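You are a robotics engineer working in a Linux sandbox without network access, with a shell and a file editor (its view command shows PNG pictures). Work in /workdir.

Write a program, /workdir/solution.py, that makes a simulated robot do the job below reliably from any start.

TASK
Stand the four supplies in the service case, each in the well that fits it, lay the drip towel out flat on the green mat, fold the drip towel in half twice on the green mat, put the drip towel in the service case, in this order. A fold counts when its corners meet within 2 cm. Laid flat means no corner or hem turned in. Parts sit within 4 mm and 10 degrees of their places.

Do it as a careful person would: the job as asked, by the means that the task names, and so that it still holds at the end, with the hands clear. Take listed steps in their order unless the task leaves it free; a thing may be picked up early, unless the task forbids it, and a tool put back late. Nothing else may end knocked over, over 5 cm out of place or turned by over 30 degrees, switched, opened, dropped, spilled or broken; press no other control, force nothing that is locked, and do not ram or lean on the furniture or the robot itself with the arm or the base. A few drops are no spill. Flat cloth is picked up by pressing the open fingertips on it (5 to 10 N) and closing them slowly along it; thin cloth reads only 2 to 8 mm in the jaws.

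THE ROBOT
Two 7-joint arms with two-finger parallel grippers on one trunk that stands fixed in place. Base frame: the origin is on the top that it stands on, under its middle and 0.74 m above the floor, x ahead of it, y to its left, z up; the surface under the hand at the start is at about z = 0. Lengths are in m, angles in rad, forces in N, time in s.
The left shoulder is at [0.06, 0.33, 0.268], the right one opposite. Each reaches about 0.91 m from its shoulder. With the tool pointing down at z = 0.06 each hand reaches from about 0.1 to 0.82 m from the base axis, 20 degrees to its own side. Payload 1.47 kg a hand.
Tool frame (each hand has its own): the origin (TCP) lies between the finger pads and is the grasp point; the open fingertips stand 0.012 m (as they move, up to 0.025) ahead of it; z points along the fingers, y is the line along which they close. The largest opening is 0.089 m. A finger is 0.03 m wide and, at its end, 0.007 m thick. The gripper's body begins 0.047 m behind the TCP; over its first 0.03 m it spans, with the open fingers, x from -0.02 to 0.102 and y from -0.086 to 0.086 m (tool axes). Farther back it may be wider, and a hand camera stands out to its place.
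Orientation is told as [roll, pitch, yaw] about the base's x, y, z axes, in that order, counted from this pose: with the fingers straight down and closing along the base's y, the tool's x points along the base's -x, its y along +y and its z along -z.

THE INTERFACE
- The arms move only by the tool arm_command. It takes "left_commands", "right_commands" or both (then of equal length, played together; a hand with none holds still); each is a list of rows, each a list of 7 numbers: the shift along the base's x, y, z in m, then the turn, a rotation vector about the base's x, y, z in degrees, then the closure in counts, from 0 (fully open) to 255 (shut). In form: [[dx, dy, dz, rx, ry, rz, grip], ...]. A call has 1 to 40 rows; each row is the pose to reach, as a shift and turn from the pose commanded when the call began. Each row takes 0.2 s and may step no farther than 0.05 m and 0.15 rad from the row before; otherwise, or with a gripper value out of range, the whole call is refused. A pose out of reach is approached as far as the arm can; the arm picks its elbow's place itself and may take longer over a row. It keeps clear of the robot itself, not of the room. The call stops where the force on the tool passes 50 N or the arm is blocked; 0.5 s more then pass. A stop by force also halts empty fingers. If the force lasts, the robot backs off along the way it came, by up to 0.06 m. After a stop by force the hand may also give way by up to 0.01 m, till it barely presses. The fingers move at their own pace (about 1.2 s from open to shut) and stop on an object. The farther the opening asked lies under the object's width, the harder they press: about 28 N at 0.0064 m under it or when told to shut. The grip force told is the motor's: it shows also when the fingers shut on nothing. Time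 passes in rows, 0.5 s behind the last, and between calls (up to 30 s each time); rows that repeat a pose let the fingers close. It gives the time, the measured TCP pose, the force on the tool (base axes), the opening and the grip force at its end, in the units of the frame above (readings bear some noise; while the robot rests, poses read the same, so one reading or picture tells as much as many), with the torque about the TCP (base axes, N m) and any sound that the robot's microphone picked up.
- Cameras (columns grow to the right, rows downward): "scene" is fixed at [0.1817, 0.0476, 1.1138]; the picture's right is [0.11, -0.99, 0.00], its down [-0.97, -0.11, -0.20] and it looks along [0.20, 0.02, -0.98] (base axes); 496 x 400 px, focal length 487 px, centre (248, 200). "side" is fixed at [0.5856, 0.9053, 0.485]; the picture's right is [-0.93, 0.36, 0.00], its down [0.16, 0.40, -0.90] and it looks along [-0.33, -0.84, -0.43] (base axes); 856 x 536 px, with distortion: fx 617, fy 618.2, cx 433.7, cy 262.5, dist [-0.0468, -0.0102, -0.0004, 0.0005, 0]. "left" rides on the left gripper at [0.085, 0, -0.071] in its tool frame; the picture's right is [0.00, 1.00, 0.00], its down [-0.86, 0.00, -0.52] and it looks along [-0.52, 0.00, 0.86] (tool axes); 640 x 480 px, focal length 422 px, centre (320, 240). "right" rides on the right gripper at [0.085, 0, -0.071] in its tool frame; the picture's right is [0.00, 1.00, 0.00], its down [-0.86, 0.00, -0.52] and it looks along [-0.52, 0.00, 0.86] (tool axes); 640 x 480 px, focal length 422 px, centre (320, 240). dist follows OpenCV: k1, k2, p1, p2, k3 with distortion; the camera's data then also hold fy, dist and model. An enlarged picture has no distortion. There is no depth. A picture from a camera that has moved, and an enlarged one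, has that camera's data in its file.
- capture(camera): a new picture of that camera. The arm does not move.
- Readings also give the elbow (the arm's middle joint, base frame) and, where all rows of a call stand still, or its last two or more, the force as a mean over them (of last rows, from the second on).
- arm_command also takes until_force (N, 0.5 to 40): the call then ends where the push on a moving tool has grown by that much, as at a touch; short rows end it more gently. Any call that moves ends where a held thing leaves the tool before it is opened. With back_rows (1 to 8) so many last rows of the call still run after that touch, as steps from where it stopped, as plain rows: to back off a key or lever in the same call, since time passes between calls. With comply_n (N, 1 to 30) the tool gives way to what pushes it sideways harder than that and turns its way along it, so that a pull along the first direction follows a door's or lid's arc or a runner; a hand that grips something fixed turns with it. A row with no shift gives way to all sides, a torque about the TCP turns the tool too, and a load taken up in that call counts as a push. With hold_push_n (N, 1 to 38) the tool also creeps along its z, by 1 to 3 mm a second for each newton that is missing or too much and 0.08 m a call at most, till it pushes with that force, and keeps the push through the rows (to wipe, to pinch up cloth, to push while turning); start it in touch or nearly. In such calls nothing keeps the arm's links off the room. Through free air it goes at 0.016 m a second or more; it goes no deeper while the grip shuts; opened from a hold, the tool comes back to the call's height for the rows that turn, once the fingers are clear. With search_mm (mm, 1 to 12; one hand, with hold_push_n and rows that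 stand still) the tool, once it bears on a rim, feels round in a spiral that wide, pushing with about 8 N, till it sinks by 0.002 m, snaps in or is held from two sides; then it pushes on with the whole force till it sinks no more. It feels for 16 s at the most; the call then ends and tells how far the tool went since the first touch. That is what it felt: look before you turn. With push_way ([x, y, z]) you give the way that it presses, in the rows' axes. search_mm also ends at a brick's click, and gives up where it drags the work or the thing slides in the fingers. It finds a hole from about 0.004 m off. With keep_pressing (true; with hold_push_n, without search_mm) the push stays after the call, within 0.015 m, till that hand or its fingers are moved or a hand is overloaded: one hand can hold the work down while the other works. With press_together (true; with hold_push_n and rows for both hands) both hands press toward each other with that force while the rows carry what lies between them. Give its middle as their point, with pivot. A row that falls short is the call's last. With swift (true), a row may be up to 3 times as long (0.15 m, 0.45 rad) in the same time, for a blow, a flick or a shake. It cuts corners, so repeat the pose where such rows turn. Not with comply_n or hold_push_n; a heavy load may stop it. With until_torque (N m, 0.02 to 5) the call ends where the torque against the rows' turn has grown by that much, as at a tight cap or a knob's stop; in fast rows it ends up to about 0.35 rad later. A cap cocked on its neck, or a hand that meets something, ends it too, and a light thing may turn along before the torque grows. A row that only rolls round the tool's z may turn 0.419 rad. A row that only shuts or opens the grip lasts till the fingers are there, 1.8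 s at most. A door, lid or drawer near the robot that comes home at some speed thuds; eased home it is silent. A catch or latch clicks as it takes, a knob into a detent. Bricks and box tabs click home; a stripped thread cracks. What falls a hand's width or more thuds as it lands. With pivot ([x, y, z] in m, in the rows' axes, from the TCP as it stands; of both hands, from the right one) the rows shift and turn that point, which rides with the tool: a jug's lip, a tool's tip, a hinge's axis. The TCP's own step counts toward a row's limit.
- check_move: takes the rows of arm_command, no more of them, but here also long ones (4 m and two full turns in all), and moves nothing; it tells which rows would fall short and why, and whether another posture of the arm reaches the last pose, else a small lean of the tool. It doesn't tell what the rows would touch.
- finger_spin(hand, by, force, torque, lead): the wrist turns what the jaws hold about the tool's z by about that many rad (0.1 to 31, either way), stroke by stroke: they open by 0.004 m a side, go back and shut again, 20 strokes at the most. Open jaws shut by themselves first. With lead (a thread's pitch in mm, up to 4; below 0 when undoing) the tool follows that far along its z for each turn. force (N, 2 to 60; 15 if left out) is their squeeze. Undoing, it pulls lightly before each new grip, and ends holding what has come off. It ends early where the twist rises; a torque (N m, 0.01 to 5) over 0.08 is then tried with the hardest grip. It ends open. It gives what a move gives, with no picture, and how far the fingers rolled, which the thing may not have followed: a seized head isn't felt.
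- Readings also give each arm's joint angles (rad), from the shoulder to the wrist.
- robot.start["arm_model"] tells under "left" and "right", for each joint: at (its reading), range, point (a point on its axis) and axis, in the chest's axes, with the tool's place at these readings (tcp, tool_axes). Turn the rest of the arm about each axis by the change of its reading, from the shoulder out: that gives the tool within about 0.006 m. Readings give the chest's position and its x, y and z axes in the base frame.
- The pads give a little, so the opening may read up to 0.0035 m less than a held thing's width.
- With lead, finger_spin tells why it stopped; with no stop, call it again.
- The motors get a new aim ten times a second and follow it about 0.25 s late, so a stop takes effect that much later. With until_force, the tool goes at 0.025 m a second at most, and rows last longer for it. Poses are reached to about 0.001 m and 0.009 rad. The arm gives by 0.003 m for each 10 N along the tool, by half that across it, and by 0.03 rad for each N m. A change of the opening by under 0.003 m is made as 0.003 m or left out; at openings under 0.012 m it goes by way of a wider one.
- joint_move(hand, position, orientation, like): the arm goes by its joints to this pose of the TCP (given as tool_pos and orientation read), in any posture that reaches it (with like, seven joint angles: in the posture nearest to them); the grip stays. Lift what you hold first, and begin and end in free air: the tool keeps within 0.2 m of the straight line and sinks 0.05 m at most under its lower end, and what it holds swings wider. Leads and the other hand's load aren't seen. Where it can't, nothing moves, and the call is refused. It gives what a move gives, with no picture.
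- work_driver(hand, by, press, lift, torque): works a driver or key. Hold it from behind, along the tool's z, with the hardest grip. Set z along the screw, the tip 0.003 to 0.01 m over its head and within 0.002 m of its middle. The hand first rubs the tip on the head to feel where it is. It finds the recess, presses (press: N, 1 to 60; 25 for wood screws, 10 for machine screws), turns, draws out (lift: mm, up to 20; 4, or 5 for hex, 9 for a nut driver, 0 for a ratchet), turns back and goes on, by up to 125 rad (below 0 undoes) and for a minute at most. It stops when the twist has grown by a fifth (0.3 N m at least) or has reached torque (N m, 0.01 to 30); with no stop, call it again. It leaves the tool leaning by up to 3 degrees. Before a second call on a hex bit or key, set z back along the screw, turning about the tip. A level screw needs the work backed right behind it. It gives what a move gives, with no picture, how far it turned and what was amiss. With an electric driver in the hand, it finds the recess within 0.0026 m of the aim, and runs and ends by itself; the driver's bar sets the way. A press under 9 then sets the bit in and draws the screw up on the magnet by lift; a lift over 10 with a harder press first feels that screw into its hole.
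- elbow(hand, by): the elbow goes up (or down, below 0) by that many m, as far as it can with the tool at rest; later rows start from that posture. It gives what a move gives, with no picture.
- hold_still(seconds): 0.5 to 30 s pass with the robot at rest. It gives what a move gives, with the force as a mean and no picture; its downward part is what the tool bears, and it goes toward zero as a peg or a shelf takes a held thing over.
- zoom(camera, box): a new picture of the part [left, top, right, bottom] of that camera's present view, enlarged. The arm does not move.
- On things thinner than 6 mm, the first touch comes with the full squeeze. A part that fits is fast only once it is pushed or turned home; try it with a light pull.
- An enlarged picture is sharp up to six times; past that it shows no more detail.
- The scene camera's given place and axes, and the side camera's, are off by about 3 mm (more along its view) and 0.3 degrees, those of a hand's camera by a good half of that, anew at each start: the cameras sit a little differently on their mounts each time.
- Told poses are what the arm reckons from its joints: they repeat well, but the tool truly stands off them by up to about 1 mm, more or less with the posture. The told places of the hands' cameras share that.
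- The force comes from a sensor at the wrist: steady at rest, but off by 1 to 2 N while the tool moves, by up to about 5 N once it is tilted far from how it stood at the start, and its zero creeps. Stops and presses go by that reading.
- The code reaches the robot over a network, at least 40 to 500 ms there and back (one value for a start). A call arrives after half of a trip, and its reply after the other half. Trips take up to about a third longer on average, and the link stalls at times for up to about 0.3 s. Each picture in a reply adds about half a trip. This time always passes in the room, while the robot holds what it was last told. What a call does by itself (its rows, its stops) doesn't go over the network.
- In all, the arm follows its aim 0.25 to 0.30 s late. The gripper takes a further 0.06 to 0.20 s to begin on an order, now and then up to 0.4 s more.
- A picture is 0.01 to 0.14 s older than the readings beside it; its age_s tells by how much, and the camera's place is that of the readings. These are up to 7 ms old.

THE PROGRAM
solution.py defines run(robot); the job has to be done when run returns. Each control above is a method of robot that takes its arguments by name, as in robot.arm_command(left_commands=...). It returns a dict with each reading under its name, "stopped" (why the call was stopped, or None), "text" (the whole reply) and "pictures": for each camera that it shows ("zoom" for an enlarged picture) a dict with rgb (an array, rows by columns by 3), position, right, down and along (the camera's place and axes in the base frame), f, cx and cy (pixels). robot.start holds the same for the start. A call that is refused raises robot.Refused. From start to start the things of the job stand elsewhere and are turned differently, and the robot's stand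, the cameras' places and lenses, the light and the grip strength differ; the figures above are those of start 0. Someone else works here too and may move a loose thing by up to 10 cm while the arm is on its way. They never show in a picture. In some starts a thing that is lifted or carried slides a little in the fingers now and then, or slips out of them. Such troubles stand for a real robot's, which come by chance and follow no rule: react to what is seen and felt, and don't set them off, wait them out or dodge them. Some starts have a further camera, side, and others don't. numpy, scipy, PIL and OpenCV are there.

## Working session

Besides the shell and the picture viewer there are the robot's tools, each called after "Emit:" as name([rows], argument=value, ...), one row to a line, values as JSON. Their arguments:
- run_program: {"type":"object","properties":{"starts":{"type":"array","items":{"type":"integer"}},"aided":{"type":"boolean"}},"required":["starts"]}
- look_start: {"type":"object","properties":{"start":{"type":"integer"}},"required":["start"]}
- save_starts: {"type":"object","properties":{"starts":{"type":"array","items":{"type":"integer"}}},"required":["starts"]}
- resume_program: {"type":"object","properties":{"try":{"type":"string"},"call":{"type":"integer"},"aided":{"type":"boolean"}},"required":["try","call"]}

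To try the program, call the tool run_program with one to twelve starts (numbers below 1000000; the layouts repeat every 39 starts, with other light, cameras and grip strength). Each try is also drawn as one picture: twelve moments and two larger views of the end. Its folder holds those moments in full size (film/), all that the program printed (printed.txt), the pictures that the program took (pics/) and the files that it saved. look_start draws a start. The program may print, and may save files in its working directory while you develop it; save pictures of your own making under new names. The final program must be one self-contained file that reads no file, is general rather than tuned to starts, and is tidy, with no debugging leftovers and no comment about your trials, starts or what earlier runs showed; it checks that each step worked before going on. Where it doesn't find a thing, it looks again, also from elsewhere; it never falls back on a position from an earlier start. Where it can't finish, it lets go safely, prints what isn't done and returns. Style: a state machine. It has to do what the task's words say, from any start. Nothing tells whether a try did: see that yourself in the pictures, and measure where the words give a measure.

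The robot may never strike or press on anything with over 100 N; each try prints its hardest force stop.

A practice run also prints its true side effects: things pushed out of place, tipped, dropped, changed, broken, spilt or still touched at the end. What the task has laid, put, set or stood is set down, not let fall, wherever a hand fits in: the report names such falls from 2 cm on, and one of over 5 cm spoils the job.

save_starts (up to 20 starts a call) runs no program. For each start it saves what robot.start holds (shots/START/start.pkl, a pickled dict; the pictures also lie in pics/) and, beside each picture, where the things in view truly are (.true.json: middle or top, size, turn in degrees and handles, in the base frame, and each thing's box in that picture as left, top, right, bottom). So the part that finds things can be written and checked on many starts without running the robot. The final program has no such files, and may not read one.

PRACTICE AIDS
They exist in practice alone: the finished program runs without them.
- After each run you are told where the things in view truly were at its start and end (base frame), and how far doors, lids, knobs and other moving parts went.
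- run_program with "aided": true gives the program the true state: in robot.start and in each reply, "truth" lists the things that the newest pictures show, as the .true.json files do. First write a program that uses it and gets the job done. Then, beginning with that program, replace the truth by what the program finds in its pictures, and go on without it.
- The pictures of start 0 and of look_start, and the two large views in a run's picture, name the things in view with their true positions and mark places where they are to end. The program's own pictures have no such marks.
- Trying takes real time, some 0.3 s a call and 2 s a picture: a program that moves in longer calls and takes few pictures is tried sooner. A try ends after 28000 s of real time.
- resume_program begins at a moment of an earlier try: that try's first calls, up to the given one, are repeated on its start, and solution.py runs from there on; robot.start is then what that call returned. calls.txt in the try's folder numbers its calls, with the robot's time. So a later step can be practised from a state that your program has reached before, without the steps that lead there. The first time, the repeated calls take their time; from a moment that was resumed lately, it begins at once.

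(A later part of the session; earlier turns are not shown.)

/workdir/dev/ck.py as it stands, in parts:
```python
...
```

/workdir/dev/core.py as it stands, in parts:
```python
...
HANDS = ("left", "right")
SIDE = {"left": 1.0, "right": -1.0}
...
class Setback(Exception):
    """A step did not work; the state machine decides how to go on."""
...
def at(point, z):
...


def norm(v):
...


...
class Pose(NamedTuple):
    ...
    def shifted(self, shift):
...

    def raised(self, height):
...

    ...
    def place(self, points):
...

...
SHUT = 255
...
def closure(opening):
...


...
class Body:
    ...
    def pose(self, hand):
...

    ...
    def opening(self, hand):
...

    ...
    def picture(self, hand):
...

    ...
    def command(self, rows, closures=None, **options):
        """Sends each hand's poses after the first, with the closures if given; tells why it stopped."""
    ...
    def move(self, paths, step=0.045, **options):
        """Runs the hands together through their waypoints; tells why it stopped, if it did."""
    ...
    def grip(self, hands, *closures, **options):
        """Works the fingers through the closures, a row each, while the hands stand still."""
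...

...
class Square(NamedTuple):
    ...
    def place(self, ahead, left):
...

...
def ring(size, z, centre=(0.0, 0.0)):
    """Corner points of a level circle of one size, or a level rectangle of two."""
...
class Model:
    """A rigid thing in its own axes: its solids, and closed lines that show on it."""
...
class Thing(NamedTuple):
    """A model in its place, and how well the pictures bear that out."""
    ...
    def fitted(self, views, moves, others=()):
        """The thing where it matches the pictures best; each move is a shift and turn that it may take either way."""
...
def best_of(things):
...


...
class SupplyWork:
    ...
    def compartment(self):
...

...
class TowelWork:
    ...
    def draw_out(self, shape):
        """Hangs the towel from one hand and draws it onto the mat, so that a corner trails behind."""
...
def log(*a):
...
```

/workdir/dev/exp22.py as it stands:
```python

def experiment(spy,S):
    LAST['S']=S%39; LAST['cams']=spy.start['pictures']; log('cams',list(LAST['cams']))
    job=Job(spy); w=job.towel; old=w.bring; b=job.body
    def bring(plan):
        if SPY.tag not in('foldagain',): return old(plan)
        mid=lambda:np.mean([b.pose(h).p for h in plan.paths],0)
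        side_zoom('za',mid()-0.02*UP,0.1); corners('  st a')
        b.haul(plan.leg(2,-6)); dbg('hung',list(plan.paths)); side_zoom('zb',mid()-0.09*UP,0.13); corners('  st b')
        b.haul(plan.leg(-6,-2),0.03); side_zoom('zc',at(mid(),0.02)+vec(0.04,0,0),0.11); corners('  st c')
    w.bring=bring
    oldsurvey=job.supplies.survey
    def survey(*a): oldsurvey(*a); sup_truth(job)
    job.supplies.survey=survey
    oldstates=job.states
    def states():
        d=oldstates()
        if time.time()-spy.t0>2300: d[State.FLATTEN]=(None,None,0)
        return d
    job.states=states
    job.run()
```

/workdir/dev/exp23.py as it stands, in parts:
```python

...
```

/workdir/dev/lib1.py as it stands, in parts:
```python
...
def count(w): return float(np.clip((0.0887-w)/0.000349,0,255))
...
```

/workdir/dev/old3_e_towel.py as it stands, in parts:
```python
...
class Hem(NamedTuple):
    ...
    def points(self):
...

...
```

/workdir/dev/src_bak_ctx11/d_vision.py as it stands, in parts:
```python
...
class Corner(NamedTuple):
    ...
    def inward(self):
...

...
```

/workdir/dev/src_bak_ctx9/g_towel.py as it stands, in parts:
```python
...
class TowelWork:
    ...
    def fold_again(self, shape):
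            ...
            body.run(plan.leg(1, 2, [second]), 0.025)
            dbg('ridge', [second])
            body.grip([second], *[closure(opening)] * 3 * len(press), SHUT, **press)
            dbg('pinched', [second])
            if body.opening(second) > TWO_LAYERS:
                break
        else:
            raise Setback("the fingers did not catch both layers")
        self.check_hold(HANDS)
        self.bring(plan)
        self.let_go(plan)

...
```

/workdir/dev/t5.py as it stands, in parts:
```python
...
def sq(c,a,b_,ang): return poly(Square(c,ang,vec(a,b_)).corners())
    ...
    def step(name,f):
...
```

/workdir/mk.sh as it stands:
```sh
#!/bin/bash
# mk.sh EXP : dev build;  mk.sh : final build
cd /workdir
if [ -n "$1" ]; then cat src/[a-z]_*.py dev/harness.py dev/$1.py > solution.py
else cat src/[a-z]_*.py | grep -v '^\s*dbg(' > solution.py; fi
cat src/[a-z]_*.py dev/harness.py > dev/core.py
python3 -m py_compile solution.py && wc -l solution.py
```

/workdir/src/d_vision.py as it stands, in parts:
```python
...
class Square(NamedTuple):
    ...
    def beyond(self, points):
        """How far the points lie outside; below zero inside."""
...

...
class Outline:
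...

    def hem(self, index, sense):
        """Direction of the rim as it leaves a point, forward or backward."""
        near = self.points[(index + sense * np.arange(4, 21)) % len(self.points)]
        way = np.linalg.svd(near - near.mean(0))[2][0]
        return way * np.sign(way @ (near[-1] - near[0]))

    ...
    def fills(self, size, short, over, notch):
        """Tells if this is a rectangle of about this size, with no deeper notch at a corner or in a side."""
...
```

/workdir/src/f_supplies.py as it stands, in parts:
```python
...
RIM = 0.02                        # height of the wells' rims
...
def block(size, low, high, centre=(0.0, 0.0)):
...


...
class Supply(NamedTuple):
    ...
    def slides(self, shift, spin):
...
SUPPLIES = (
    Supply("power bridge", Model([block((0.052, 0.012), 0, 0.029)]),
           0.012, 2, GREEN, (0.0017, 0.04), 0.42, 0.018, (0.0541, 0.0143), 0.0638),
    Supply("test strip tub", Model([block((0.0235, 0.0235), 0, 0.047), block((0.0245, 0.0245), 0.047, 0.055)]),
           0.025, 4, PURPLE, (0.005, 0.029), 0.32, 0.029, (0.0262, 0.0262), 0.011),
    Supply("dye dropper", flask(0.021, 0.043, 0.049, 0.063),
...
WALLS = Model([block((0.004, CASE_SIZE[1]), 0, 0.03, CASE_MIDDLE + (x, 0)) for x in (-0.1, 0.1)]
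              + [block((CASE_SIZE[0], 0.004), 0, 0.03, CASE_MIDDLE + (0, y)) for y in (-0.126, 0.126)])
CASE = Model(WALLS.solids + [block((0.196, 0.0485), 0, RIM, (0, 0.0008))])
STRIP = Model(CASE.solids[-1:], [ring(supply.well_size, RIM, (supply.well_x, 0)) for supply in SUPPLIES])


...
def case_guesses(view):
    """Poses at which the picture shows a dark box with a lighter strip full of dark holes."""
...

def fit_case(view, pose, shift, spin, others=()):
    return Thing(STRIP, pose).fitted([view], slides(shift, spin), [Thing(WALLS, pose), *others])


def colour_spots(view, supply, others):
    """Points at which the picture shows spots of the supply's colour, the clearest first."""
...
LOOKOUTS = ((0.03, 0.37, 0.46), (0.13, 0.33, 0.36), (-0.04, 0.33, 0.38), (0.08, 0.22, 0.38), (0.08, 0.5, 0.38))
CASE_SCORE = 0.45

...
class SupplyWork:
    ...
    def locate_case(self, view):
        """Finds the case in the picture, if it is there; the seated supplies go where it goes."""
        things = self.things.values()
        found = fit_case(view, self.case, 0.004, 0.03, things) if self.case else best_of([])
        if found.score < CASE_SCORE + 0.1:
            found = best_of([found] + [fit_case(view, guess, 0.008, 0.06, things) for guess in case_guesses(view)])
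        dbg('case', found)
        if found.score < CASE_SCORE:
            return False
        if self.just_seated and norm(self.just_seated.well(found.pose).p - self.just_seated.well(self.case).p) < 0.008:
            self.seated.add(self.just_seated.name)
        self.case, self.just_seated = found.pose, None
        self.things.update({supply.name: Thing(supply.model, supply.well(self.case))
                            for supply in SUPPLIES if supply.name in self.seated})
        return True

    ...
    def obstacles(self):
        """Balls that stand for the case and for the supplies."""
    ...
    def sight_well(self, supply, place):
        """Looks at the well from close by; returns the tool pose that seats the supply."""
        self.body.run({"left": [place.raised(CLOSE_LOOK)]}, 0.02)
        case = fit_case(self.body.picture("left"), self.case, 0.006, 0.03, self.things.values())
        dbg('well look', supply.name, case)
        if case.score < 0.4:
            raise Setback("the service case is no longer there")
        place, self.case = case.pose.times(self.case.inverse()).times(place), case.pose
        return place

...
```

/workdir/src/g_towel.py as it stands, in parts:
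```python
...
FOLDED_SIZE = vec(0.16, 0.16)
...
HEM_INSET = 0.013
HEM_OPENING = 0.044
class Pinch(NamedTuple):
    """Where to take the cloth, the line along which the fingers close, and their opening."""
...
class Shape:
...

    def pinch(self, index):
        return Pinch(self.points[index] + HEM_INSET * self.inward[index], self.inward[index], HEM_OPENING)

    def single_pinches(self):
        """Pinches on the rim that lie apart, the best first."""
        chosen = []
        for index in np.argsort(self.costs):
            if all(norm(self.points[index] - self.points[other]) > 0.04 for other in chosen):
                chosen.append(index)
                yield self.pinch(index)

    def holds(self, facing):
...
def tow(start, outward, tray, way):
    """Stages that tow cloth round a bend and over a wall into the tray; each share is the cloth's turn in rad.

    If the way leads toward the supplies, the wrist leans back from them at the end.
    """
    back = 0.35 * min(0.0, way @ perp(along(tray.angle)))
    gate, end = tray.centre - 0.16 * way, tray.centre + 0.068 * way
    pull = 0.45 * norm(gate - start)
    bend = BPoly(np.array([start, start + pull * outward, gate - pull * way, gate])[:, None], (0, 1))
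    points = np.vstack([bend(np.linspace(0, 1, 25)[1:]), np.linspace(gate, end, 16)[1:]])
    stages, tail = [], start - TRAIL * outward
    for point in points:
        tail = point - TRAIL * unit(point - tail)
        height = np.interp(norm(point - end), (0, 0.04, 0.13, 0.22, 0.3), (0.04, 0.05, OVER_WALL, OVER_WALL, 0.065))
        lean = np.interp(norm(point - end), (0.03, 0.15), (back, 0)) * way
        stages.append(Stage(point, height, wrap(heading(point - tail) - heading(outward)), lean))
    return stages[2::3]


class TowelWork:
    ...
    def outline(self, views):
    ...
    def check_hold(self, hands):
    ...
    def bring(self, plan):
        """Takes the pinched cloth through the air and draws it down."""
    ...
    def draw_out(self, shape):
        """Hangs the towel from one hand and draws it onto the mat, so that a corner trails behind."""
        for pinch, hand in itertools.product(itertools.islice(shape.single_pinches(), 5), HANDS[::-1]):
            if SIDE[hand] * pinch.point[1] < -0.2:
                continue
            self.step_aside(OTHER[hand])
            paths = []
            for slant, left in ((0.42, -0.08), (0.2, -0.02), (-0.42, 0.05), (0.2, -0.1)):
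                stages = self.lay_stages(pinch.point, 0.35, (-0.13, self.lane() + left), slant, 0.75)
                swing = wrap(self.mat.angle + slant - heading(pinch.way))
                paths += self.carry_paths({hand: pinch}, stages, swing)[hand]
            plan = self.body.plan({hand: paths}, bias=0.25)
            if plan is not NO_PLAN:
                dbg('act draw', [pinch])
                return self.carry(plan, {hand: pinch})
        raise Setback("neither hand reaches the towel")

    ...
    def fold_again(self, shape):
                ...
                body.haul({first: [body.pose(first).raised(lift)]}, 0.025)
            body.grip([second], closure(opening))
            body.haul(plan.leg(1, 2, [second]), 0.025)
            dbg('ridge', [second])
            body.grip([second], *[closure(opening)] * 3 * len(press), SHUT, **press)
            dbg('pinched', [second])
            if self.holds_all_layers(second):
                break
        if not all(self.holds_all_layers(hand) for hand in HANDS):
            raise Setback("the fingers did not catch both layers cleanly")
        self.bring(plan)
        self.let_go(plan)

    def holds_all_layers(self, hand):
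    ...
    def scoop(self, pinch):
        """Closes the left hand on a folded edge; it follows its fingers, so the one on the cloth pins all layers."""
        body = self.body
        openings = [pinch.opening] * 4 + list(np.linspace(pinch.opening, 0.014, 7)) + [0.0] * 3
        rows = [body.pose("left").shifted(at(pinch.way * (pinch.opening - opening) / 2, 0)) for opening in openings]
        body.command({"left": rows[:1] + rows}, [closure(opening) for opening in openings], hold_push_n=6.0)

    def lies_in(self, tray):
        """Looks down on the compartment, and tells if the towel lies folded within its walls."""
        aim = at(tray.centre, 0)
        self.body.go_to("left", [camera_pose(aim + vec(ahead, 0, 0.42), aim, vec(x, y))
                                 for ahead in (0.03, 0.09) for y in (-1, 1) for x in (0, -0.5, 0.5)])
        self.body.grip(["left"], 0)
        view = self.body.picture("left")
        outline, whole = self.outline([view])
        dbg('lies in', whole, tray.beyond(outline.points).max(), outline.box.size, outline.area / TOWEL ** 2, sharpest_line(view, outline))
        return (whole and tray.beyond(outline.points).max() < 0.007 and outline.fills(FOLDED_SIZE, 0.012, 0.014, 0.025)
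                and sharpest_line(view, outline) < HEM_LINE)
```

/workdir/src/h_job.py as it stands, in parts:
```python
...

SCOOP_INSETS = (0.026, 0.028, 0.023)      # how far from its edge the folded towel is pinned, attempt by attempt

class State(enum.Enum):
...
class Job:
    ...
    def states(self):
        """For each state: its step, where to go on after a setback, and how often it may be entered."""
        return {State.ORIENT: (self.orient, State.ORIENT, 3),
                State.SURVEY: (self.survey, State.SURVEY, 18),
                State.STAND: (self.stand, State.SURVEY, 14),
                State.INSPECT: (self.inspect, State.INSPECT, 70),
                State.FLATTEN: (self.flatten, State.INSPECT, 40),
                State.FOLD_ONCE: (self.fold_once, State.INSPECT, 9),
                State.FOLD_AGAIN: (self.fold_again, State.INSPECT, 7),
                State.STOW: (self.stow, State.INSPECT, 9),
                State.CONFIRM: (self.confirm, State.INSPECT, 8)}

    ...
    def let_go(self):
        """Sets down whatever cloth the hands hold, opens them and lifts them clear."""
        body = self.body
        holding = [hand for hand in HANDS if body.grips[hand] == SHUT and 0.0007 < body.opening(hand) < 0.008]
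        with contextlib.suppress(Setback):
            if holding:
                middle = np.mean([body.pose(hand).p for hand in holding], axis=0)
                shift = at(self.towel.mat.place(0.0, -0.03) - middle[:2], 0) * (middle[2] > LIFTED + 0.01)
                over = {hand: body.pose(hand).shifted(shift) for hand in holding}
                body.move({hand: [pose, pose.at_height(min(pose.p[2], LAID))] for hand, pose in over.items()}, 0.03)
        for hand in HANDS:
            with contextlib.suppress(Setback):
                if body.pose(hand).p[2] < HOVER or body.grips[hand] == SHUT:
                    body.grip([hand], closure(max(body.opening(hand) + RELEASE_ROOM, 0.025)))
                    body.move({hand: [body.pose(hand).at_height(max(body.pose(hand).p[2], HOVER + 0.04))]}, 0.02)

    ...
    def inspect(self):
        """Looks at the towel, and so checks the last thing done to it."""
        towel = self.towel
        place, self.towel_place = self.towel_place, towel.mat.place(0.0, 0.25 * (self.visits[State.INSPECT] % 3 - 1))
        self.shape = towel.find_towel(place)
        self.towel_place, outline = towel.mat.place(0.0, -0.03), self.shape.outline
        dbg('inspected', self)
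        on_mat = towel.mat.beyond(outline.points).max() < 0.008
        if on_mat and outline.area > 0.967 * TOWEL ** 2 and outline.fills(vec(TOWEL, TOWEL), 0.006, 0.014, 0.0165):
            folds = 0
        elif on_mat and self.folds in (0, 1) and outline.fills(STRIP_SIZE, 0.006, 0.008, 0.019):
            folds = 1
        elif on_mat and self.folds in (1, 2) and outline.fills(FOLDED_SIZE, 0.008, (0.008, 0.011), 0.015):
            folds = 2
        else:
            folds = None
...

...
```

```bash
cd /workdir; for s in 390472 793640; do echo == $s; n=$(grep -n 'act fold2' runs/042_start$s/log.txt | head -1 | cut -d: -f1); sed -n "$((n-9)),$((n+36))p" runs/042_start$s/log.txt | sed -e 's/q=\[[^]]*\]//g' | cut -c1-230 | grep -v -E '^ridge|^pinched|STATE|joint|hold_|x0[0-9]*_'; done; python3 dev/f1.py 042
```

```text
== 390472
towel 0.51 top 0.01 z [1, 2, 5, 3] d [316, 6, 314, 8, 322, 308] [[451, 158], [449, -158], [450, -164], [449, 150]]
area 0.499 [0.161 0.319] off -0.030
uv [[75, 164], [73, -152], [74, -158], [73, 156]]
fills [0.002 0.003] [0.006 0.003 0.009 0.006] 0.007527408038645184
middle 0.3105 0.87
middle 0.3159 -0.04
act fold2 [[0.428, -0.005], [0.312, -0.002]]
enter 4.65 [('right', 1), ('left', 1)]
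  #221 [536.4/1126] arm_c3  | r [ 0.306 -0.002  0.057] [-0.   -0.25  0.  ] F=[ 0.7  0.6 -0.3] w=0.0343 g=0.0   
  #222 [538.1/1129] arm_c5 {'until_force': 8.0} | r [ 0.307 -0.002  0.035] [ 0.   -0.26 -0.  ] F=[ 0.3  0.3 -0.4] w=0.0343 g=0.1   
  #224 [546.0/1158] arm_c2  | r [ 0.306 -0.002  0.071] [ 0.   -0.26 -0.  ] F=[ 0.3  0.2 -0.2] w=0.0049 g=7.7   
  #225 [547.5/1163] arm_c1  | l [ 0.436 -0.005  0.13 ] [0.   0.43 0.  ] F=[ 0.8  0.6 -0.3] w=0.0497 g=0.1   
  #226 [549.0/1168] arm_c4  | l [ 0.435 -0.006  0.037] [-0.    0.42 -0.  ] F=[ 0.4  0.4 -0.4] w=0.0497 g=0.1   
  #227 [551.6/1184] arm_c1  | l [ 0.435 -0.005  0.037] [-0.    0.42 -0.  ] F=[ 0.4  0.5 -0.3] w=0.0109 g=24.3   
  #228 [552.5/1191] arm_c1  | r [ 0.307 -0.002  0.096] [ 0.   -0.26 -0.  ] F=[ 2.8  0.6 -1.6] w=0.0046 g=7.3   
  #229 [554.3/1203] arm_c1  | l [ 0.436 -0.005  0.038] [0.   0.42 0.  ] F=[ 0.8  0.5 -0.5] w=0.05 g=0.1   
  #230 [555.2/1208] arm_c1  | l [ 0.436 -0.005  0.038] [-0.    0.42 -0.  ] F=[ 0.9  0.5 -0.5] w=0.05 g=0.1   
  #231 [556.9/1216] arm_c1  | l [ 0.436 -0.005  0.037] [-0.    0.42  0.  ] F=[ 0.8  0.7 -0.3] w=0.0112 g=28.0   
  #232 [558.4/1225] arm_c1  | l [ 0.436 -0.005  0.037] [-0.    0.42  0.  ] F=[ 0.7  0.6 -0.3] w=0.0444 g=0.1   
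  #233 [559.3/1229] arm_c1  | l [ 0.436 -0.005  0.037] [-0.    0.42  0.  ] F=[ 0.8  0.6 -0.3] w=0.0444 g=0.2   
SETBACK the fingers did not catch both layers cleanly
  #235 [563.8/1252] arm_c5  | r [ 0.371 -0.012  0.065] [ 0.02 -0.3  -0.  ] F=[-12.4  -4.6  34.7] w=0.0046 g=6.8   
  #236 [569.5/1277] arm_c1  | l [ 0.436 -0.004  0.027] [-0.    0.41  0.  ] F=[ 6.8  1.9 -0.3] w=0.0276 g=3.9   
  #237 [571.2/1286] arm_c8  | l [0.44  0.036 0.041] [0.19 0.38 0.15] F=[ 3.8 -0.4 -1.5] w=0.0248 g=0.1  STOP stopped in row 6 (left hand): the force on the tool passed its limit at 54 N (the readings are from after the stop) (han 
  #238 [572.5/1291] arm_c1  | r [0.375 0.001 0.075] [ 0.03 -0.3   0.01] F=[ 0.4  0.2 -0.5] w=0.0255 g=0.0   ['stops so far: 1, the hardest at 54 N']
  #239 [574.5/1298] arm_c5  | r [ 0.375 -0.004  0.15 ] [-0.01 -0.28  0.02] F=[  3.7   0.4 -45.2] w=0.0252 g=0.0   ['stops so far: 1, the hardest at 54 N']
enter 0.49 [('left', 2)]
enter 0.33 [('right', 1)]
== 793640
towel 0.48 top 0.028 z [1, 3, 3, 1] d [11, 312, 3, 315, 316, 311] [[439, 203], [429, 198], [454, -113], [451, -112]]
area 0.490 [0.158 0.322] off -0.022
uv [[69, 161], [58, 156], [78, -156], [75, -155]]
fills [-0.001  0.006] [0.01  0.016 0.006 0.006] 0.013728504380812814
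middle 0.3134 0.82
middle 0.3171 -0.94
act fold2 [[0.307, 0.037], [0.423, 0.043]]
enter 5.35 [('left', 1), ('right', 1)]
  #210 [488.4/971] arm_c3  | l [0.302 0.038 0.057] [-0.    0.25 -3.13] F=[-0.3  1.   0. ] w=0.034 g=0.1   
  #211 [490.1/977] arm_c5 {'until_force': 8.0} | l [0.303 0.036 0.035] [ 0.    0.25 -3.12] F=[-0.2  0.4  0. ] w=0.034 g=0.0   
  #213 [494.5/1012] arm_c2  | l [0.302 0.039 0.072] [-0.    0.25 -3.13] F=[-0.8  0.4 -0.7] w=0.004 g=28.1   
  #214 [495.9/1035] arm_c1  | r [0.432 0.043 0.131] [-0.   -0.42 -3.12] F=[-0.2  0.5  0.4] w=0.05 g=0.1   
  #215 [497.3/1056] arm_c4  | r [0.431 0.043 0.037] [ 0.   -0.42 -3.12] F=[-0.2  0.6  0.9] w=0.05 g=0.1   
  #216 [499.7/1088] arm_c1  | r [0.431 0.043 0.036] [ 0.   -0.42 -3.12] F=[-0.3  0.5  0.7] w=0.0121 g=26.2   
  #217 [500.7/1100] arm_c2  | l [0.304 0.04  0.097] [-0.    0.25 -3.13] F=[ 3.7  5.5 -3.6] w=0.0036 g=27.2   
  #218 [502.1/1115] arm_c1  | r [0.431 0.043 0.037] [ 0.   -0.43 -3.13] F=[-0.3  0.3  0.3] w=0.05 g=0.1   
  #219 [502.9/1121] arm_c1  | r [0.432 0.043 0.037] [ 0.01 -0.42 -3.12] F=[-0.1  0.3  0.3] w=0.05 g=0.0   
  #220 [504.5/1133] arm_c1  | r [0.432 0.043 0.037] [ 0.   -0.42 -3.12] F=[-0.2  0.3  0.4] w=0.0095 g=28.1   
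  #221 [505.9/1143] arm_c1  | r [0.432 0.043 0.037] [ 0.   -0.42 -3.12] F=[-0.1  0.1  0.4] w=0.0436 g=0.0   
  #222 [506.7/1148] arm_c1  | r [0.432 0.043 0.038] [ 0.   -0.43 -3.12] F=[-0.3  0.6  0.2] w=0.0436 g=0.1   
SETBACK the fingers did not catch both layers cleanly
  #224 [510.8/1178] arm_c5  | l [0.377 0.032 0.062] [ 0.01  0.31 -3.13] F=[-0.3  3.7 33.8] w=0.0036 g=28.2   
  #225 [512.2/1187] arm_c1  | l [0.377 0.032 0.062] [ 0.    0.31 -3.12] F=[-0.8  4.4 33.9] w=0.0248 g=0.1   
  #226 [513.6/1193] arm_c6  | l [0.371 0.037 0.103] [-0.    0.24 -3.13] F=[-0.6  1.  -0.7] w=0.0248 g=0.0   ['left hand out of reach, approached as far as the arm can: row 4 (row 4: the arm would meet the other arm; short by 0.015
  #227 [515.2/1199] arm_c1  | r [0.428 0.043 0.031] [-0.   -0.42 -3.12] F=[-0.2  0.3  0.7] w=0.0256 g=0.1   
  #228 [517.7/1205] arm_c7  | r [0.411 0.024 0.09 ] [ 0.1  -0.54  3.11] F=[-1.1 -0.1 -0.7] w=0.0256 g=0.1  STOP stopped in row 7 (right hand): the arm was blocked (hand on the other arm); the commanded pose is now the measured one
enter 0.83 [('right', 2)]
enter 0.56 [('left', 1)]
042 150072 0.99 [1, 11, 2, 1] ['-0.5(312)', '+1.5(315)'] ang94 [['0.0026', '0.0029']] [1, 1, 8, 0, 1, 1, 1, 0, 1] [[2, 3], [1, 6]]
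042 169979 1.0 [1, 2, 11, 11] ['-1.5(312)', '-1.3(311)'] ang95 [['0.0028', '0.0024']] [1, 1, 8, 1, 2, 1, 1, 1, 1] [[2, 5], [1, 5]]
042 169979 0.97 [10, 1, 1, 18] ['-2.5(309)', '-1.0(313)'] ang91 [['0.0024', '0.0024']] [1, 1, 7, 1, 2, 1, 1, 1, 1] [[2, 5], [2, 3]]
042 181302 0.98 [1, 1, 12, 1] ['+0.4(313)', '+1.0(309)'] ang94 [['0.0027', '0.0027']] [1, 1, 8, 1, 2, 1, 1, 1, 1] [[2, 7], [1, 4]]
042 181302 0.96 [1, 1, 1, 1] ['-5.2(304)', '-0.1(309)'] ang92 [['0.0027', '0.0023']] [1, 1, 8, 1, 1, 1, 1, 1, 1] [[3, 6], [0, 5]]
042 217321 0.96 [2, 12, 11, 2] ['+0.9(312)', '-0.7(309)'] ang93 [['0.0024', '0.0024']] [1, 0, 8, 1, 1, 1, 1, 1, 1] [[2, 8], [0, 8]]
042 217321 0.97 [5, 1, 13, 10] ['+1.2(313)', '-0.4(309)'] ang86 [['0.0027', '0.0024']] [1, 1, 7, 1, 1, 1, 1, 1, 1] [[1, 1], [2, 2]]
042 324273 0.96 [7, 1, 10, 1] ['+0.7(314)', '-1.7(311)'] ang91 [['0.0029', '0.0029']] [1, 1, 8, 1, 1, 1, 1, 1, 1] [[0, 5], [1, 3]]
042 351946 0.98 [1, 3, 6, 12] ['-2.9(311)', '-0.2(314)'] ang91 [['0.0029', '0.0029']] [1, 1, 7, 1, 1, 1, 1, 1, 2] [[3, 5], [3, 1]]
042 390472 0.98 [3, 1, 3, 1] ['+2.2(314)', '-1.0(313)'] ang93 [['0.0028', '0.0028']] [1, 1, 7, 1, 1, 1, 1, 1, 3] [[1, 6], [2, 8]]
042 390472 0.98 [1, 1, 2, 1] ['+2.2(314)', '-3.5(307)'] ang88 [['0.0028', '0.0028']] [1, 1, 7, 1, 1, 1, 1, 1, 2] [[1, 4], [1, 2]]
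042 70974 0.98 [8, 1, 1, 5] ['-3.0(314)', '+0.8(313)'] ang94 [['0.0032', '0.0029']] [1, 1, 8, 1, 2, 2, 1, 1, 4] [[2, 3], [1, 3]]
042 735965 0.98 [2, 5, 11, 1] ['+0.1(313)', '+1.9(314)'] ang92 [['0.0032', '0.0032']] [1, 1, 7, 1, 1, 1, 1, 1, 1] [[2, 1], [1, 3]]
042 793640 0.98 [13, 1, 1, 3] ['+1.0(309)', '+0.5(316)'] ang92 [['0.0032', '0.0029']] [1, 1, 7, 2, 1, 1, 0, 1, 1] [[11, 5], [3, 1]]
042 793640 0.99 [5, 4, 3, 2] ['-0.6(315)', '+0.9(313)'] ang96 [['0.0023', '0.0029']] [1, 1, 8, 1, 1, 1, 1, 1, 1] [[0, 0], [3, 2]]
042 856153 0.98 [13, 1, 1, 9] ['-1.1(315)', '-0.0(310)'] ang94 [['0.0029', '0.0029']] [1, 1, 7, 0, 1, 1, 1, 0, 1] [[0, 5], [0, 3]]
042 856153 0.99 [1, 5, 6, 1] ['-0.5(313)', '-0.7(313)'] ang90 [['0.0029', '0.0029']] [1, 1, 9, 1, 1, 1, 1, 1, 1] [[4, 1], [2, 0]]
042 903810 0.98 [3, 3, 7, 1] ['+0.4(314)', '-1.3(315)'] ang96 [['0.0028', '0.0024']] [1, 1, 10, 1, 1, 1, 1, 1, 1] [[3, 5], [1, 4]]
```

```bash
cd /workdir; python3 dev/ck.py 029,038,039,040,041,042 fold2 | grep fills | awk '!s[$1$2$3]++' | sed -e 's/top.*| uv//' -e 's/\(\.[0-9][0-9][0-9][0-9]\)[0-9]*/\1/' | sort -k5,5n | cut -d' ' -f1,2,5,7- | cut -c1-150 | head -50
```

```text
038 123852 7  [[75,-81],[79,-78],[78,-84],[72,-80]] fills [.004 .006] [.003 .01 .007 .005] .0068 STOW
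029 0 8  [[75,79],[79,76],[81,78],[73,80]] fills [.002 .002] [.006 .003 .009 .006] .0067 STOW
042 324273 8  [[73,78],[72,75],[81,76],[79,73]] fills [.006 .005] [.005 .005 .009 .007] .0063 STOW
041 401247 9  [[74,-86],[79,-79],[82,-81],[75,-82]] fills [.002 .007] [.002 .011 .007 .006] .0095 FLATTEN
041 777552 9  [[83,-78],[74,-79],[76,-84],[80,-79]] fills [.004 .007] [.003 .012 .006 .005] .0105 FLATTEN
038 272218 10  [[77,-79],[81,-75],[80,-81],[73,-79]] fills [-0. .003] [.002 .007 .007 .004] .0048 STOW
038 637059 10  [[76,-78],[71,-76],[81,-74],[80,-73]] fills [.005 .007] [.01 .008 .009 .005] .0074 STOW
042 150072 10  [[77,-80],[78,-77],[76,-81],[68,-80]] fills [.002 .005] [.003 .008 .006 .005] .0056 STOW
042 351946 10  [[76,-84],[70,-79],[80,-82],[80,-79]] fills [.004 .007] [.002 .011 .007 .005] .0093 STOW
038 607411 11  [[81,-79],[74,-73],[75,-84],[80,-77]] fills [.004 .006] [.002 .01 .007 .007] .0069 STOW
041 333845 11  [[75,-80],[80,-71],[80,-78],[74,-80]] fills [.003 .003] [.006 .007 .004 .005] .0043 STOW
041 973978 11  [[80,-80],[78,-80],[76,-83],[69,-81]] fills [.005 .008] [.002 .011 .008 .005] .0094 FLATTEN
042 181302 11  [[75,78],[72,82],[82,77],[81,75]] fills [.005 .004] [.006 .007 .009 .002] .0058 STOW
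029 4 12  [[82,75],[73,77],[71,81],[78,74]] fills [.004 .002] [.007 .004 .006 .007] .0049 STOW
038 84551 12  [[69,81],[71,78],[78,74],[77,77]] fills [.005 .002] [.007 .007 .007 .006] .0050 STOW
042 856153 12  [[73,-85],[80,-75],[81,-77],[77,-79]] fills [.003 .01 ] [.002 .012 .005 .007] .0112 STOW
029 17 13  [[82,79],[82,71],[73,79],[70,77]] fills [.004 .001] [.005 .005 .009 .006] .0059 STOW
041 251166 13  [[78,-77],[70,-75],[73,-84],[80,-73]] fills [.006 .004] [.008 .009 .006 .008] .0067 STOW
041 920957 13  [[71,-82],[80,-76],[82,-76],[73,-77]] fills [.006 .004] [.002 .01 .006 .006] .0068 STOW
042 169979 13  [[71,77],[71,77],[83,72],[78,71]] fills [.009 .005] [.008 .005 .009 .012] .0093 FLATTEN
042 793640 13  [[81,-75],[70,-79],[75,-80],[81,-72]] fills [.007 .005] [.009 .008 .007 .008] .0064 STOW
042 903810 13  [[71,-84],[79,-74],[81,-79],[74,-84]] fills [.004 .009] [.001 .012 .006 .006] .0112 STOW
029 35 14  [[82,73],[79,73],[70,81],[71,77]] fills [.005 0. ] [.007 .006 .005 .008] .0054 STOW
029 9 14  [[81,75],[76,78],[69,80],[75,74]] fills [.002 .003] [.006 .007 .008 .004] .0053 STOW
038 154567 14  [[81,73],[68,79],[74,81],[81,77]] fills [.007 .005] [.007 .007 .011 .011] .0081 STOW
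041 463557 14  [[82,76],[81,74],[75,78],[68,78]] fills [.003 .001] [.005 .005 .005 .007] .0052 STOW
041 529139 14  [[81,-74],[72,-76],[69,-82],[73,-77]] fills [.003 .003] [.005 .005 .01 .007] .0075 STOW
042 169979 14  [[82,-82],[71,-84],[75,-87],[84,-80]] fills [.008 .012] [.004 .016 .007 .007] .0136 FLATTEN
038 731309 15  [[81,73],[76,73],[69,83],[77,75]] fills [.004 .003] [.009 .007 .005 .007] .0055 STOW
041 401247 15  [[83,-79],[79,-77],[70,-86],[71,-82]] fills [.006 .005] [.003 .01 .009 .007] .0076 STOW
041 525917 15  [[69,-83],[77,-78],[83,-75],[78,-75]] fills [.002 .006] [.003 .007 .008 .007] .0066 STOW
041 531812 15  [[80,72],[66,74],[75,73],[80,70]] fills [.006 .005] [.006 .009 .006 .01 ] .0103 STOW
042 217321 15  [[70,75],[78,70],[80,73],[66,80]] fills [.009 .009] [.011 .013 .008 .01 ] .0098 FLATTEN
042 70974 15  [[80,-75],[71,-74],[68,-84],[77,-77]] fills [.003 .008] [.004 .007 .012 .009] .0101 STOW
042 735965 15  [[79,-80],[81,-74],[69,-82],[71,-77]] fills [.003 .004] [.002 .007 .005 .005] .0056 STOW
029 29 16  [[68,-81],[74,-75],[82,-73],[80,-71]] fills [.005 .003] [.005 .005 .01 .009] .0066 STOW
041 745776 16  [[66,-83],[68,-76],[78,-73],[77,-76]] fills [.005 .005] [.004 .007 .008 .009] .0060 STOW
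042 217321 16  [[66,-87],[74,-81],[79,-79],[77,-80]] fills [.006 .013] [.004 .015 .007 .009] .0150 FLATTEN
029 12 17  [[82,73],[81,73],[77,78],[66,80]] fills [ .003 -.001] [.007 .011 .006 .008] .0071 STOW
029 19 17  [[80,67],[72,73],[69,80],[81,70]] fills [.006 0. ] [.011 .005 .006 .008] .0081 STOW
029 31 18  [[73,80],[80,74],[79,79],[64,80]] fills [ .003 -.002] [.006 .005 .009 .006] .0061 STOW
042 181302 19  [[76,-81],[63,-85],[79,-86],[79,-76]] fills [.002 .011] [.003 .016 .007 .005] .0141 FLATTEN
042 856153 19  [[84,-78],[65,-83],[74,-83],[81,-76]] fills [.006 .009] [.002 .014 .007 .007] .0120 STOW
041 392713 22  [[85,72],[66,82],[73,80],[85,69]] fills [.011 .003] [.011 .007 .008 .011] .0082 FLATTEN
041 777552 22  [[85,72],[63,76],[68,79],[72,79]] fills [.01 .001] [.009 .009 .009 .011] .0079 FLATTEN
038 489037 46  [[-57,-72],[-11,-75],[-14,-70],[-22,-72]] fills [-.049 .003] [.021 .007 .01 .009] .0168 FLATTEN
029 2 55  [[79,74],[33,44],[74,81],[80,68]] fills [.003 .004] [.006 .006 .011 .009] .0079 STOW
042 390472 55  [[78,69],[42,67],[49,96],[91,61]] fills [.021 .024] [.028 .03 .022 .002] .0247 FLATTEN
029 24 118  [[105,5],[99,15],[39,102],[56,81]] fills [.046 .042] [.054 .01 .039 .049] .0470 FLATTEN
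042 793640 245  [[73,120],[63,118],[42,-123],[41,-121]] fills [-.009 .083] [.005 .024 .025 .031] .0577 FLATTEN
```

```bash
cd /workdir; python3 - <<'E'
import re
def sub(f,a,b):
    s=open(f).read(); assert s.count(a)==1,(f,a,s.count(a)); open(f,'w').write(s.replace(a,b))
F,G,H='src/f_supplies.py','src/g_towel.py','src/h_job.py'
sub(F,'''CASE = Model(WALLS.solids + [block((0.196, 0.0485), 0, RIM, (0, 0.0008))])
STRIP = Model(CASE.solids[-1:], [ring(supply.well_size, RIM, (supply.well_x, 0)) for supply in SUPPLIES])
''','''WELL_RIMS = [ring(supply.well_size, RIM, (supply.well_x, 0)) for supply in SUPPLIES]
WELLS = Model([block((0.196, 0.0485), 0, RIM, (0, 0.0008))], WELL_RIMS)
CASE = Model(WALLS.solids + WELLS.solids, WELL_RIMS)
''')
sub(F,'''def fit_case(view, pose, shift, spin, others=()):
    return Thing(STRIP, pose).fitted([view], slides(shift, spin), [Thing(WALLS, pose), *others])


''','')
sub(F,'''        found = fit_case(view, self.case, 0.004, 0.03, things) if self.case else best_of([])
        if found.score < CASE_SCORE + 0.1:
            found = best_of([found] + [fit_case(view, guess, 0.008, 0.06, things) for guess in case_guesses(view)])
''','''        found = Thing(CASE, self.case).fitted([view], slides(0.004, 0.03), things) if self.case else best_of([])
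        if found.score < CASE_SCORE + 0.1:
            found = best_of([found] + [Thing(CASE, guess).fitted([view], slides(0.008, 0.06), things)
                                       for guess in case_guesses(view)])
''')
sub(F,"CASE_SCORE = 0.45","CASE_SCORE = 0.46                 # the case's edges match at least this well where it truly is")
sub(F,'''        case = fit_case(self.body.picture("left"), self.case, 0.006, 0.03, self.things.values())
''','''        hiding = [Thing(WALLS, self.case), *self.things.values()]
        case = Thing(WELLS, self.case).fitted([self.body.picture("left")], slides(0.006, 0.03), hiding)
''')
sub(G,'''    def pinch(self, index):
        return Pinch(self.points[index] + HEM_INSET * self.inward[index], self.inward[index], HEM_OPENING)

    def single_pinches(self):
        """Pinches on the rim that lie apart, the best first."""
        chosen = []
        for index in np.argsort(self.costs):
            if all(norm(self.points[index] - self.points[other]) > 0.04 for other in chosen):
                chosen.append(index)
                yield self.pinch(index)
''','''    def pinch(self, index, inset=HEM_INSET):
        return Pinch(self.points[index] + inset * self.inward[index], self.inward[index], HEM_OPENING)

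    def single_pinches(self):
        """Pinches on the rim that lie apart, the best first; then some farther in, for a towel that lies hemmed in."""
        chosen = []
        for index in np.argsort(self.costs):
            if all(norm(self.points[index] - self.points[other]) > 0.04 for other in chosen):
                chosen.append(index)
        pinches = [self.pinch(index, inset) for inset in (HEM_INSET, 0.045, 0.075) for index in chosen[:6]]
        return [pinch for pinch in pinches if self.outline.covers(pinch.point + HEM_INSET * pinch.way)]
''')
sub('src/d_vision.py','''    def hem(self, index, sense):''','''    def covers(self, point):
        return cv2.pointPolygonTest(np.float32(self.points), tuple(point), False) > 0

    def hem(self, index, sense):''')
sub(G,'''        for pinch, hand in itertools.product(itertools.islice(shape.single_pinches(), 5), HANDS[::-1]):
            if SIDE[hand] * pinch.point[1] < -0.2:
                continue
''','''        things = np.vstack(list(self.body.obstacles.values()))[:, :2]
        for pinch, hand in itertools.product(shape.single_pinches(), HANDS[::-1]):
            if SIDE[hand] * pinch.point[1] < -0.2 or np.linalg.norm(things - pinch.point, axis=1).min() < 0.04:
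                continue
''')
sub(G,'''        if not all(self.holds_all_layers(hand) for hand in HANDS):
            raise Setback("the fingers did not catch both layers cleanly")
        self.bring(plan)''','''        self.check_hold(HANDS)
        self.bring(plan)''')
sub(G,"tray.centre + 0.068 * way","tray.centre + 0.062 * way")
sub(G,"tray.beyond(outline.points).max() < 0.007","tray.beyond(outline.points).max() < 0.009")
sub(G,'''        """Closes the left hand on a folded edge; it follows its fingers, so the one on the cloth pins all layers."""
        body = self.body
        openings = [pinch.opening] * 4 + list(np.linspace(pinch.opening, 0.014, 7)) + [0.0] * 3
        rows = [body.pose("left").shifted(at(pinch.way * (pinch.opening - opening) / 2, 0)) for opening in openings]
        body.command({"left": rows[:1] + rows}, [closure(opening) for opening in openings], hold_push_n=6.0)
''','''        """Closes the left hand on a folded edge; it follows its fingers, so the one on the cloth pins all layers.

        The last bit is closed off the table, where the layers are free to settle between the pads.
        """
        body = self.body
        openings = [pinch.opening] * 4 + list(np.linspace(pinch.opening, 0.013, 7)) + [0.013] * 2
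        rows = [body.pose("left").shifted(at(pinch.way * (pinch.opening - opening) / 2, 0)) for opening in openings]
        body.command({"left": rows[:1] + rows}, [closure(opening) for opening in openings], hold_push_n=6.0)
        body.move({"left": [body.pose("left").raised(0.005)]})
        body.grip(["left"], SHUT)
''')
sub(H,"SCOOP_INSETS = (0.026, 0.028, 0.023) ","SCOOP_INSETS = (0.024, 0.027, 0.021) ")
sub(H,"outline.fills(FOLDED_SIZE, 0.008, (0.008, 0.011), 0.015)","outline.fills(FOLDED_SIZE, 0.008, (0.0095, 0.014), 0.017)")
sub(H,'''        holding = [hand for hand in HANDS if body.grips[hand] == SHUT and 0.0007 < body.opening(hand) < 0.008]
''','''        holding = [hand for hand in HANDS if self.shape and body.grips[hand] == SHUT]
''')
sub(H,"State.INSPECT, 70)","State.INSPECT, 90)"); sub(H,"State.INSPECT, 40)","State.INSPECT, 48)")
sub(H,"(self.fold_once, State.INSPECT, 9)","(self.fold_once, State.INSPECT, 12)"); sub(H,"(self.fold_again, State.INSPECT, 7)","(self.fold_again, State.INSPECT, 10)")
sub(H,"(self.stow, State.INSPECT, 9)","(self.stow, State.INSPECT, 14)"); sub(H,"(self.confirm, State.INSPECT, 8)","(self.confirm, State.INSPECT, 12)")
E
grep -n "STRIP\b\|fit_case" src/*.py dev/harness.py; sed -n 1,60p dev/t5.py
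```

```text
from fake import *
import sys
COST=[]
core.dbg=lambda t,*a:(COST.append(a[0]) if t=="enter" else print(t,*a) if t=="spread plan" and os.environ.get("D") else None)
def poly(pts):
    blob=np.zeros(MAP_SHAPE,np.uint8); cv2.fillPoly(blob,[((pts-MAP_CORNER)/MAP_CELL)[:,::-1].astype(np.int32)],1); return Shape(Outline(blob),lambda p:np.full(p.shape[:-1],0.002))
def sq(c,a,b_,ang): return poly(Square(c,ang,vec(a,b_)).corners())
core.calibrate=lambda l,m:({h:np.zeros(6) for h in HANDS},m)
STEPS=sys.argv[1].split(',')
for S in map(int,sys.argv[2:]):
    rng=np.random.default_rng()
    R=Fake(S); b=Body(R); w=TowelWork(b); R.verbose=bool(os.environ.get("V")); R.held=0.004
    w.mat=true_mat(S); core.find_mat=lambda v:w.mat; b.keep_near(w.mat.centre)
    sw=SupplyWork(b); c=true_case(S); sw.case=upright(at(c.place(*-CASE_MIDDLE),0),c.angle); sw.things={s.name:Thing(s.model,s.well(sw.case)) for s in SUPPLIES}
    b.obstacles.update(sw.obstacles()); b.obstacles['scrap']=Square(w.mat.place(-0.16,-0.285),0,SCRAP_TRAY).wall_balls(0.025)
    tw=true0(S,'drip towel'); o=poly(np.array(tw[0]['corners'])[:,:2]) if tw else sq(w.mat.place(0.05,-0.3),0.2,0.13,0.2)
    b.pictures=lambda h:[None]*len(h)
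    if os.environ.get('D'): diagnose(b)
    rem=max(0,-0.12-w.mat.place(0,w.lane())[1]); out=[]; ol=w.let_go; LG=[]
    def let_go(plan): LG.append(max(np.arccos(min(1,-P[-3].R[2,2])) for P in plan.paths.values())); P=list(plan.paths.values())[0]; LG.insert(0,np.degrees(heading(P[-3].p-P[-4].p))); w.landed=w.mat.local(np.mean([P[-3].p[:2] for P in plan.paths.values()],0))[1]; ol(plan)
    w.let_go=let_go
    def step(name,f):
        if name not in STEPS and STEPS!=['all']: return
        try:
            if name!='cal': w.watch(w.mat.place(0,-0.25) if name=='draw' else w.mat.centre)
            t0=time.time(); n=len(COST); r=f(); out.append(f"{name} {max(COST[n:]+[0]):.1f}/{time.time()-t0:.0f}s"+(' NONE' if r is None and name[:2]=='sp' else '')+(f' lean {LG[-1]:.2f} hd {LG[0]:.0f} y{w.landed:.2f}' if name in('f2','stow') else ''))
        except Setback as e: out.append(f'{name} FAIL {e}')
    step('cal',lambda:w.align_cameras(None))
    step('draw',lambda:w.draw_out(o))
    h=w.mat.place(-0.13,-0.1); d=along(0.42); n=perp(d)
    cone=poly(np.array([h,h+0.27*d-0.1*n,h+0.37*d,h+0.27*d+0.1*n])); cone.costs[(cone.points-h)@d<0.27]=9; cone.costs[(cone.points-h)@d>0.27]*=0.3
    step('spV',lambda:w.spread(cone,9))
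    step('spread',lambda:w.spread(sq(w.mat.place(0.04,-0.03),.31,.31,rng.uniform(-0.6,0.6)),3))
    step('f1',lambda:w.fold_once(sq(w.mat.place(0.02,w.lane()),.31,.31,rng.normal(0,0.05))))
    step('f2',lambda:w.fold_again(sq(w.mat.place(0.01-0.35*rem,w.lane()),.155,.31,rng.normal(-1.6*rem,0.04))))
    step('stow',lambda:w.stow(sq(w.mat.place(0.09,w.landed),.16,.16,rng.normal(0,0.04)),sw.compartment(),0.021))
    print(S,' | '.join(out),flush=True)
```

```bash
cd /workdir; python3 - <<'E'
s=open('dev/t5.py').read()
s=s.replace("    print(S,' | '","    tr=sw.compartment(); step('fetch',lambda:w.draw_out(sq(tr.place(*rng.uniform(-0.015,0.015,2)),.16,.16,tr.angle+rng.normal(0,0.08))))\n    print(S,' | '")
open('dev/t5.py','w').write(s)
s=open('dev/exp22.py').read()
s=s.replace("    job.states=states\n","""    job.states=states
    oldin=w.lies_in
    def lies_in(tray):
        ok=oldin(tray); log('verdict',ok)
        return ok and job.visits[State.CONFIRM]>1
    w.lies_in=lies_in
""")
s=s.replace("    w.bring=bring\n","")
open('dev/exp23.py','w').write(s)
E
./mk.sh exp23; cd dev; (python3 t5.py fetch $(seq 0 19) > /tmp/a.txt & python3 t5.py fetch $(seq 20 38) > /tmp/b.txt; wait); cat /tmp/a.txt /tmp/b.txt | tr '\n' ';'
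```

```text
2188 solution.py
0 fetch 4.1/4s;1 fetch 4.2/2s;2 fetch 7.8/2s;3 fetch 2.3/2s;4 fetch 7.2/4s;5 fetch 2.5/2s;6 fetch 3.8/2s;7 fetch 3.4/4s;8 fetch 2.5/2s;9 fetch 1.4/6s;10 fetch 2.2/7s;11 fetch 2.8/2s;12 fetch 9.3/4s;13 fetch 4.1/6s;14 fetch 2.5/7s;15 fetch 2.5/2s;16 fetch 2.3/8s;17 fetch 4.4/2s;18 fetch 4.0/2s;19 fetch 5.5/6s;20 fetch 4.3/5s;21 fetch 6.2/2s;22 fetch 1.8/6s;23 fetch 2.6/5s;24 fetch 2.4/5s;25 fetch 2.7/3s;26 fetch 6.2/2s;27 fetch 2.9/7s;28 fetch 2.5/2s;29 fetch 5.6/1s;30 fetch 2.5/2s;31 fetch 5.3/2s;32 fetch 5.4/5s;33 fetch 3.5/2s;34 fetch 3.0/2s;35 fetch 2.4/8s;36 fetch 7.0/2s;37 fetch 2.8/3s;38 fetch 4.1/4s;
```

```bash
cd /workdir
python3 -c "
import random
print([random.randrange(1000,25000)*39+l for l in (35,13,30,33,14,38,20,1,26,24,17,9)])"
```

```text
[790955, 898339, 282234, 179784, 828803, 349946, 446570, 804766, 947609, 689817, 747335, 663555]
```

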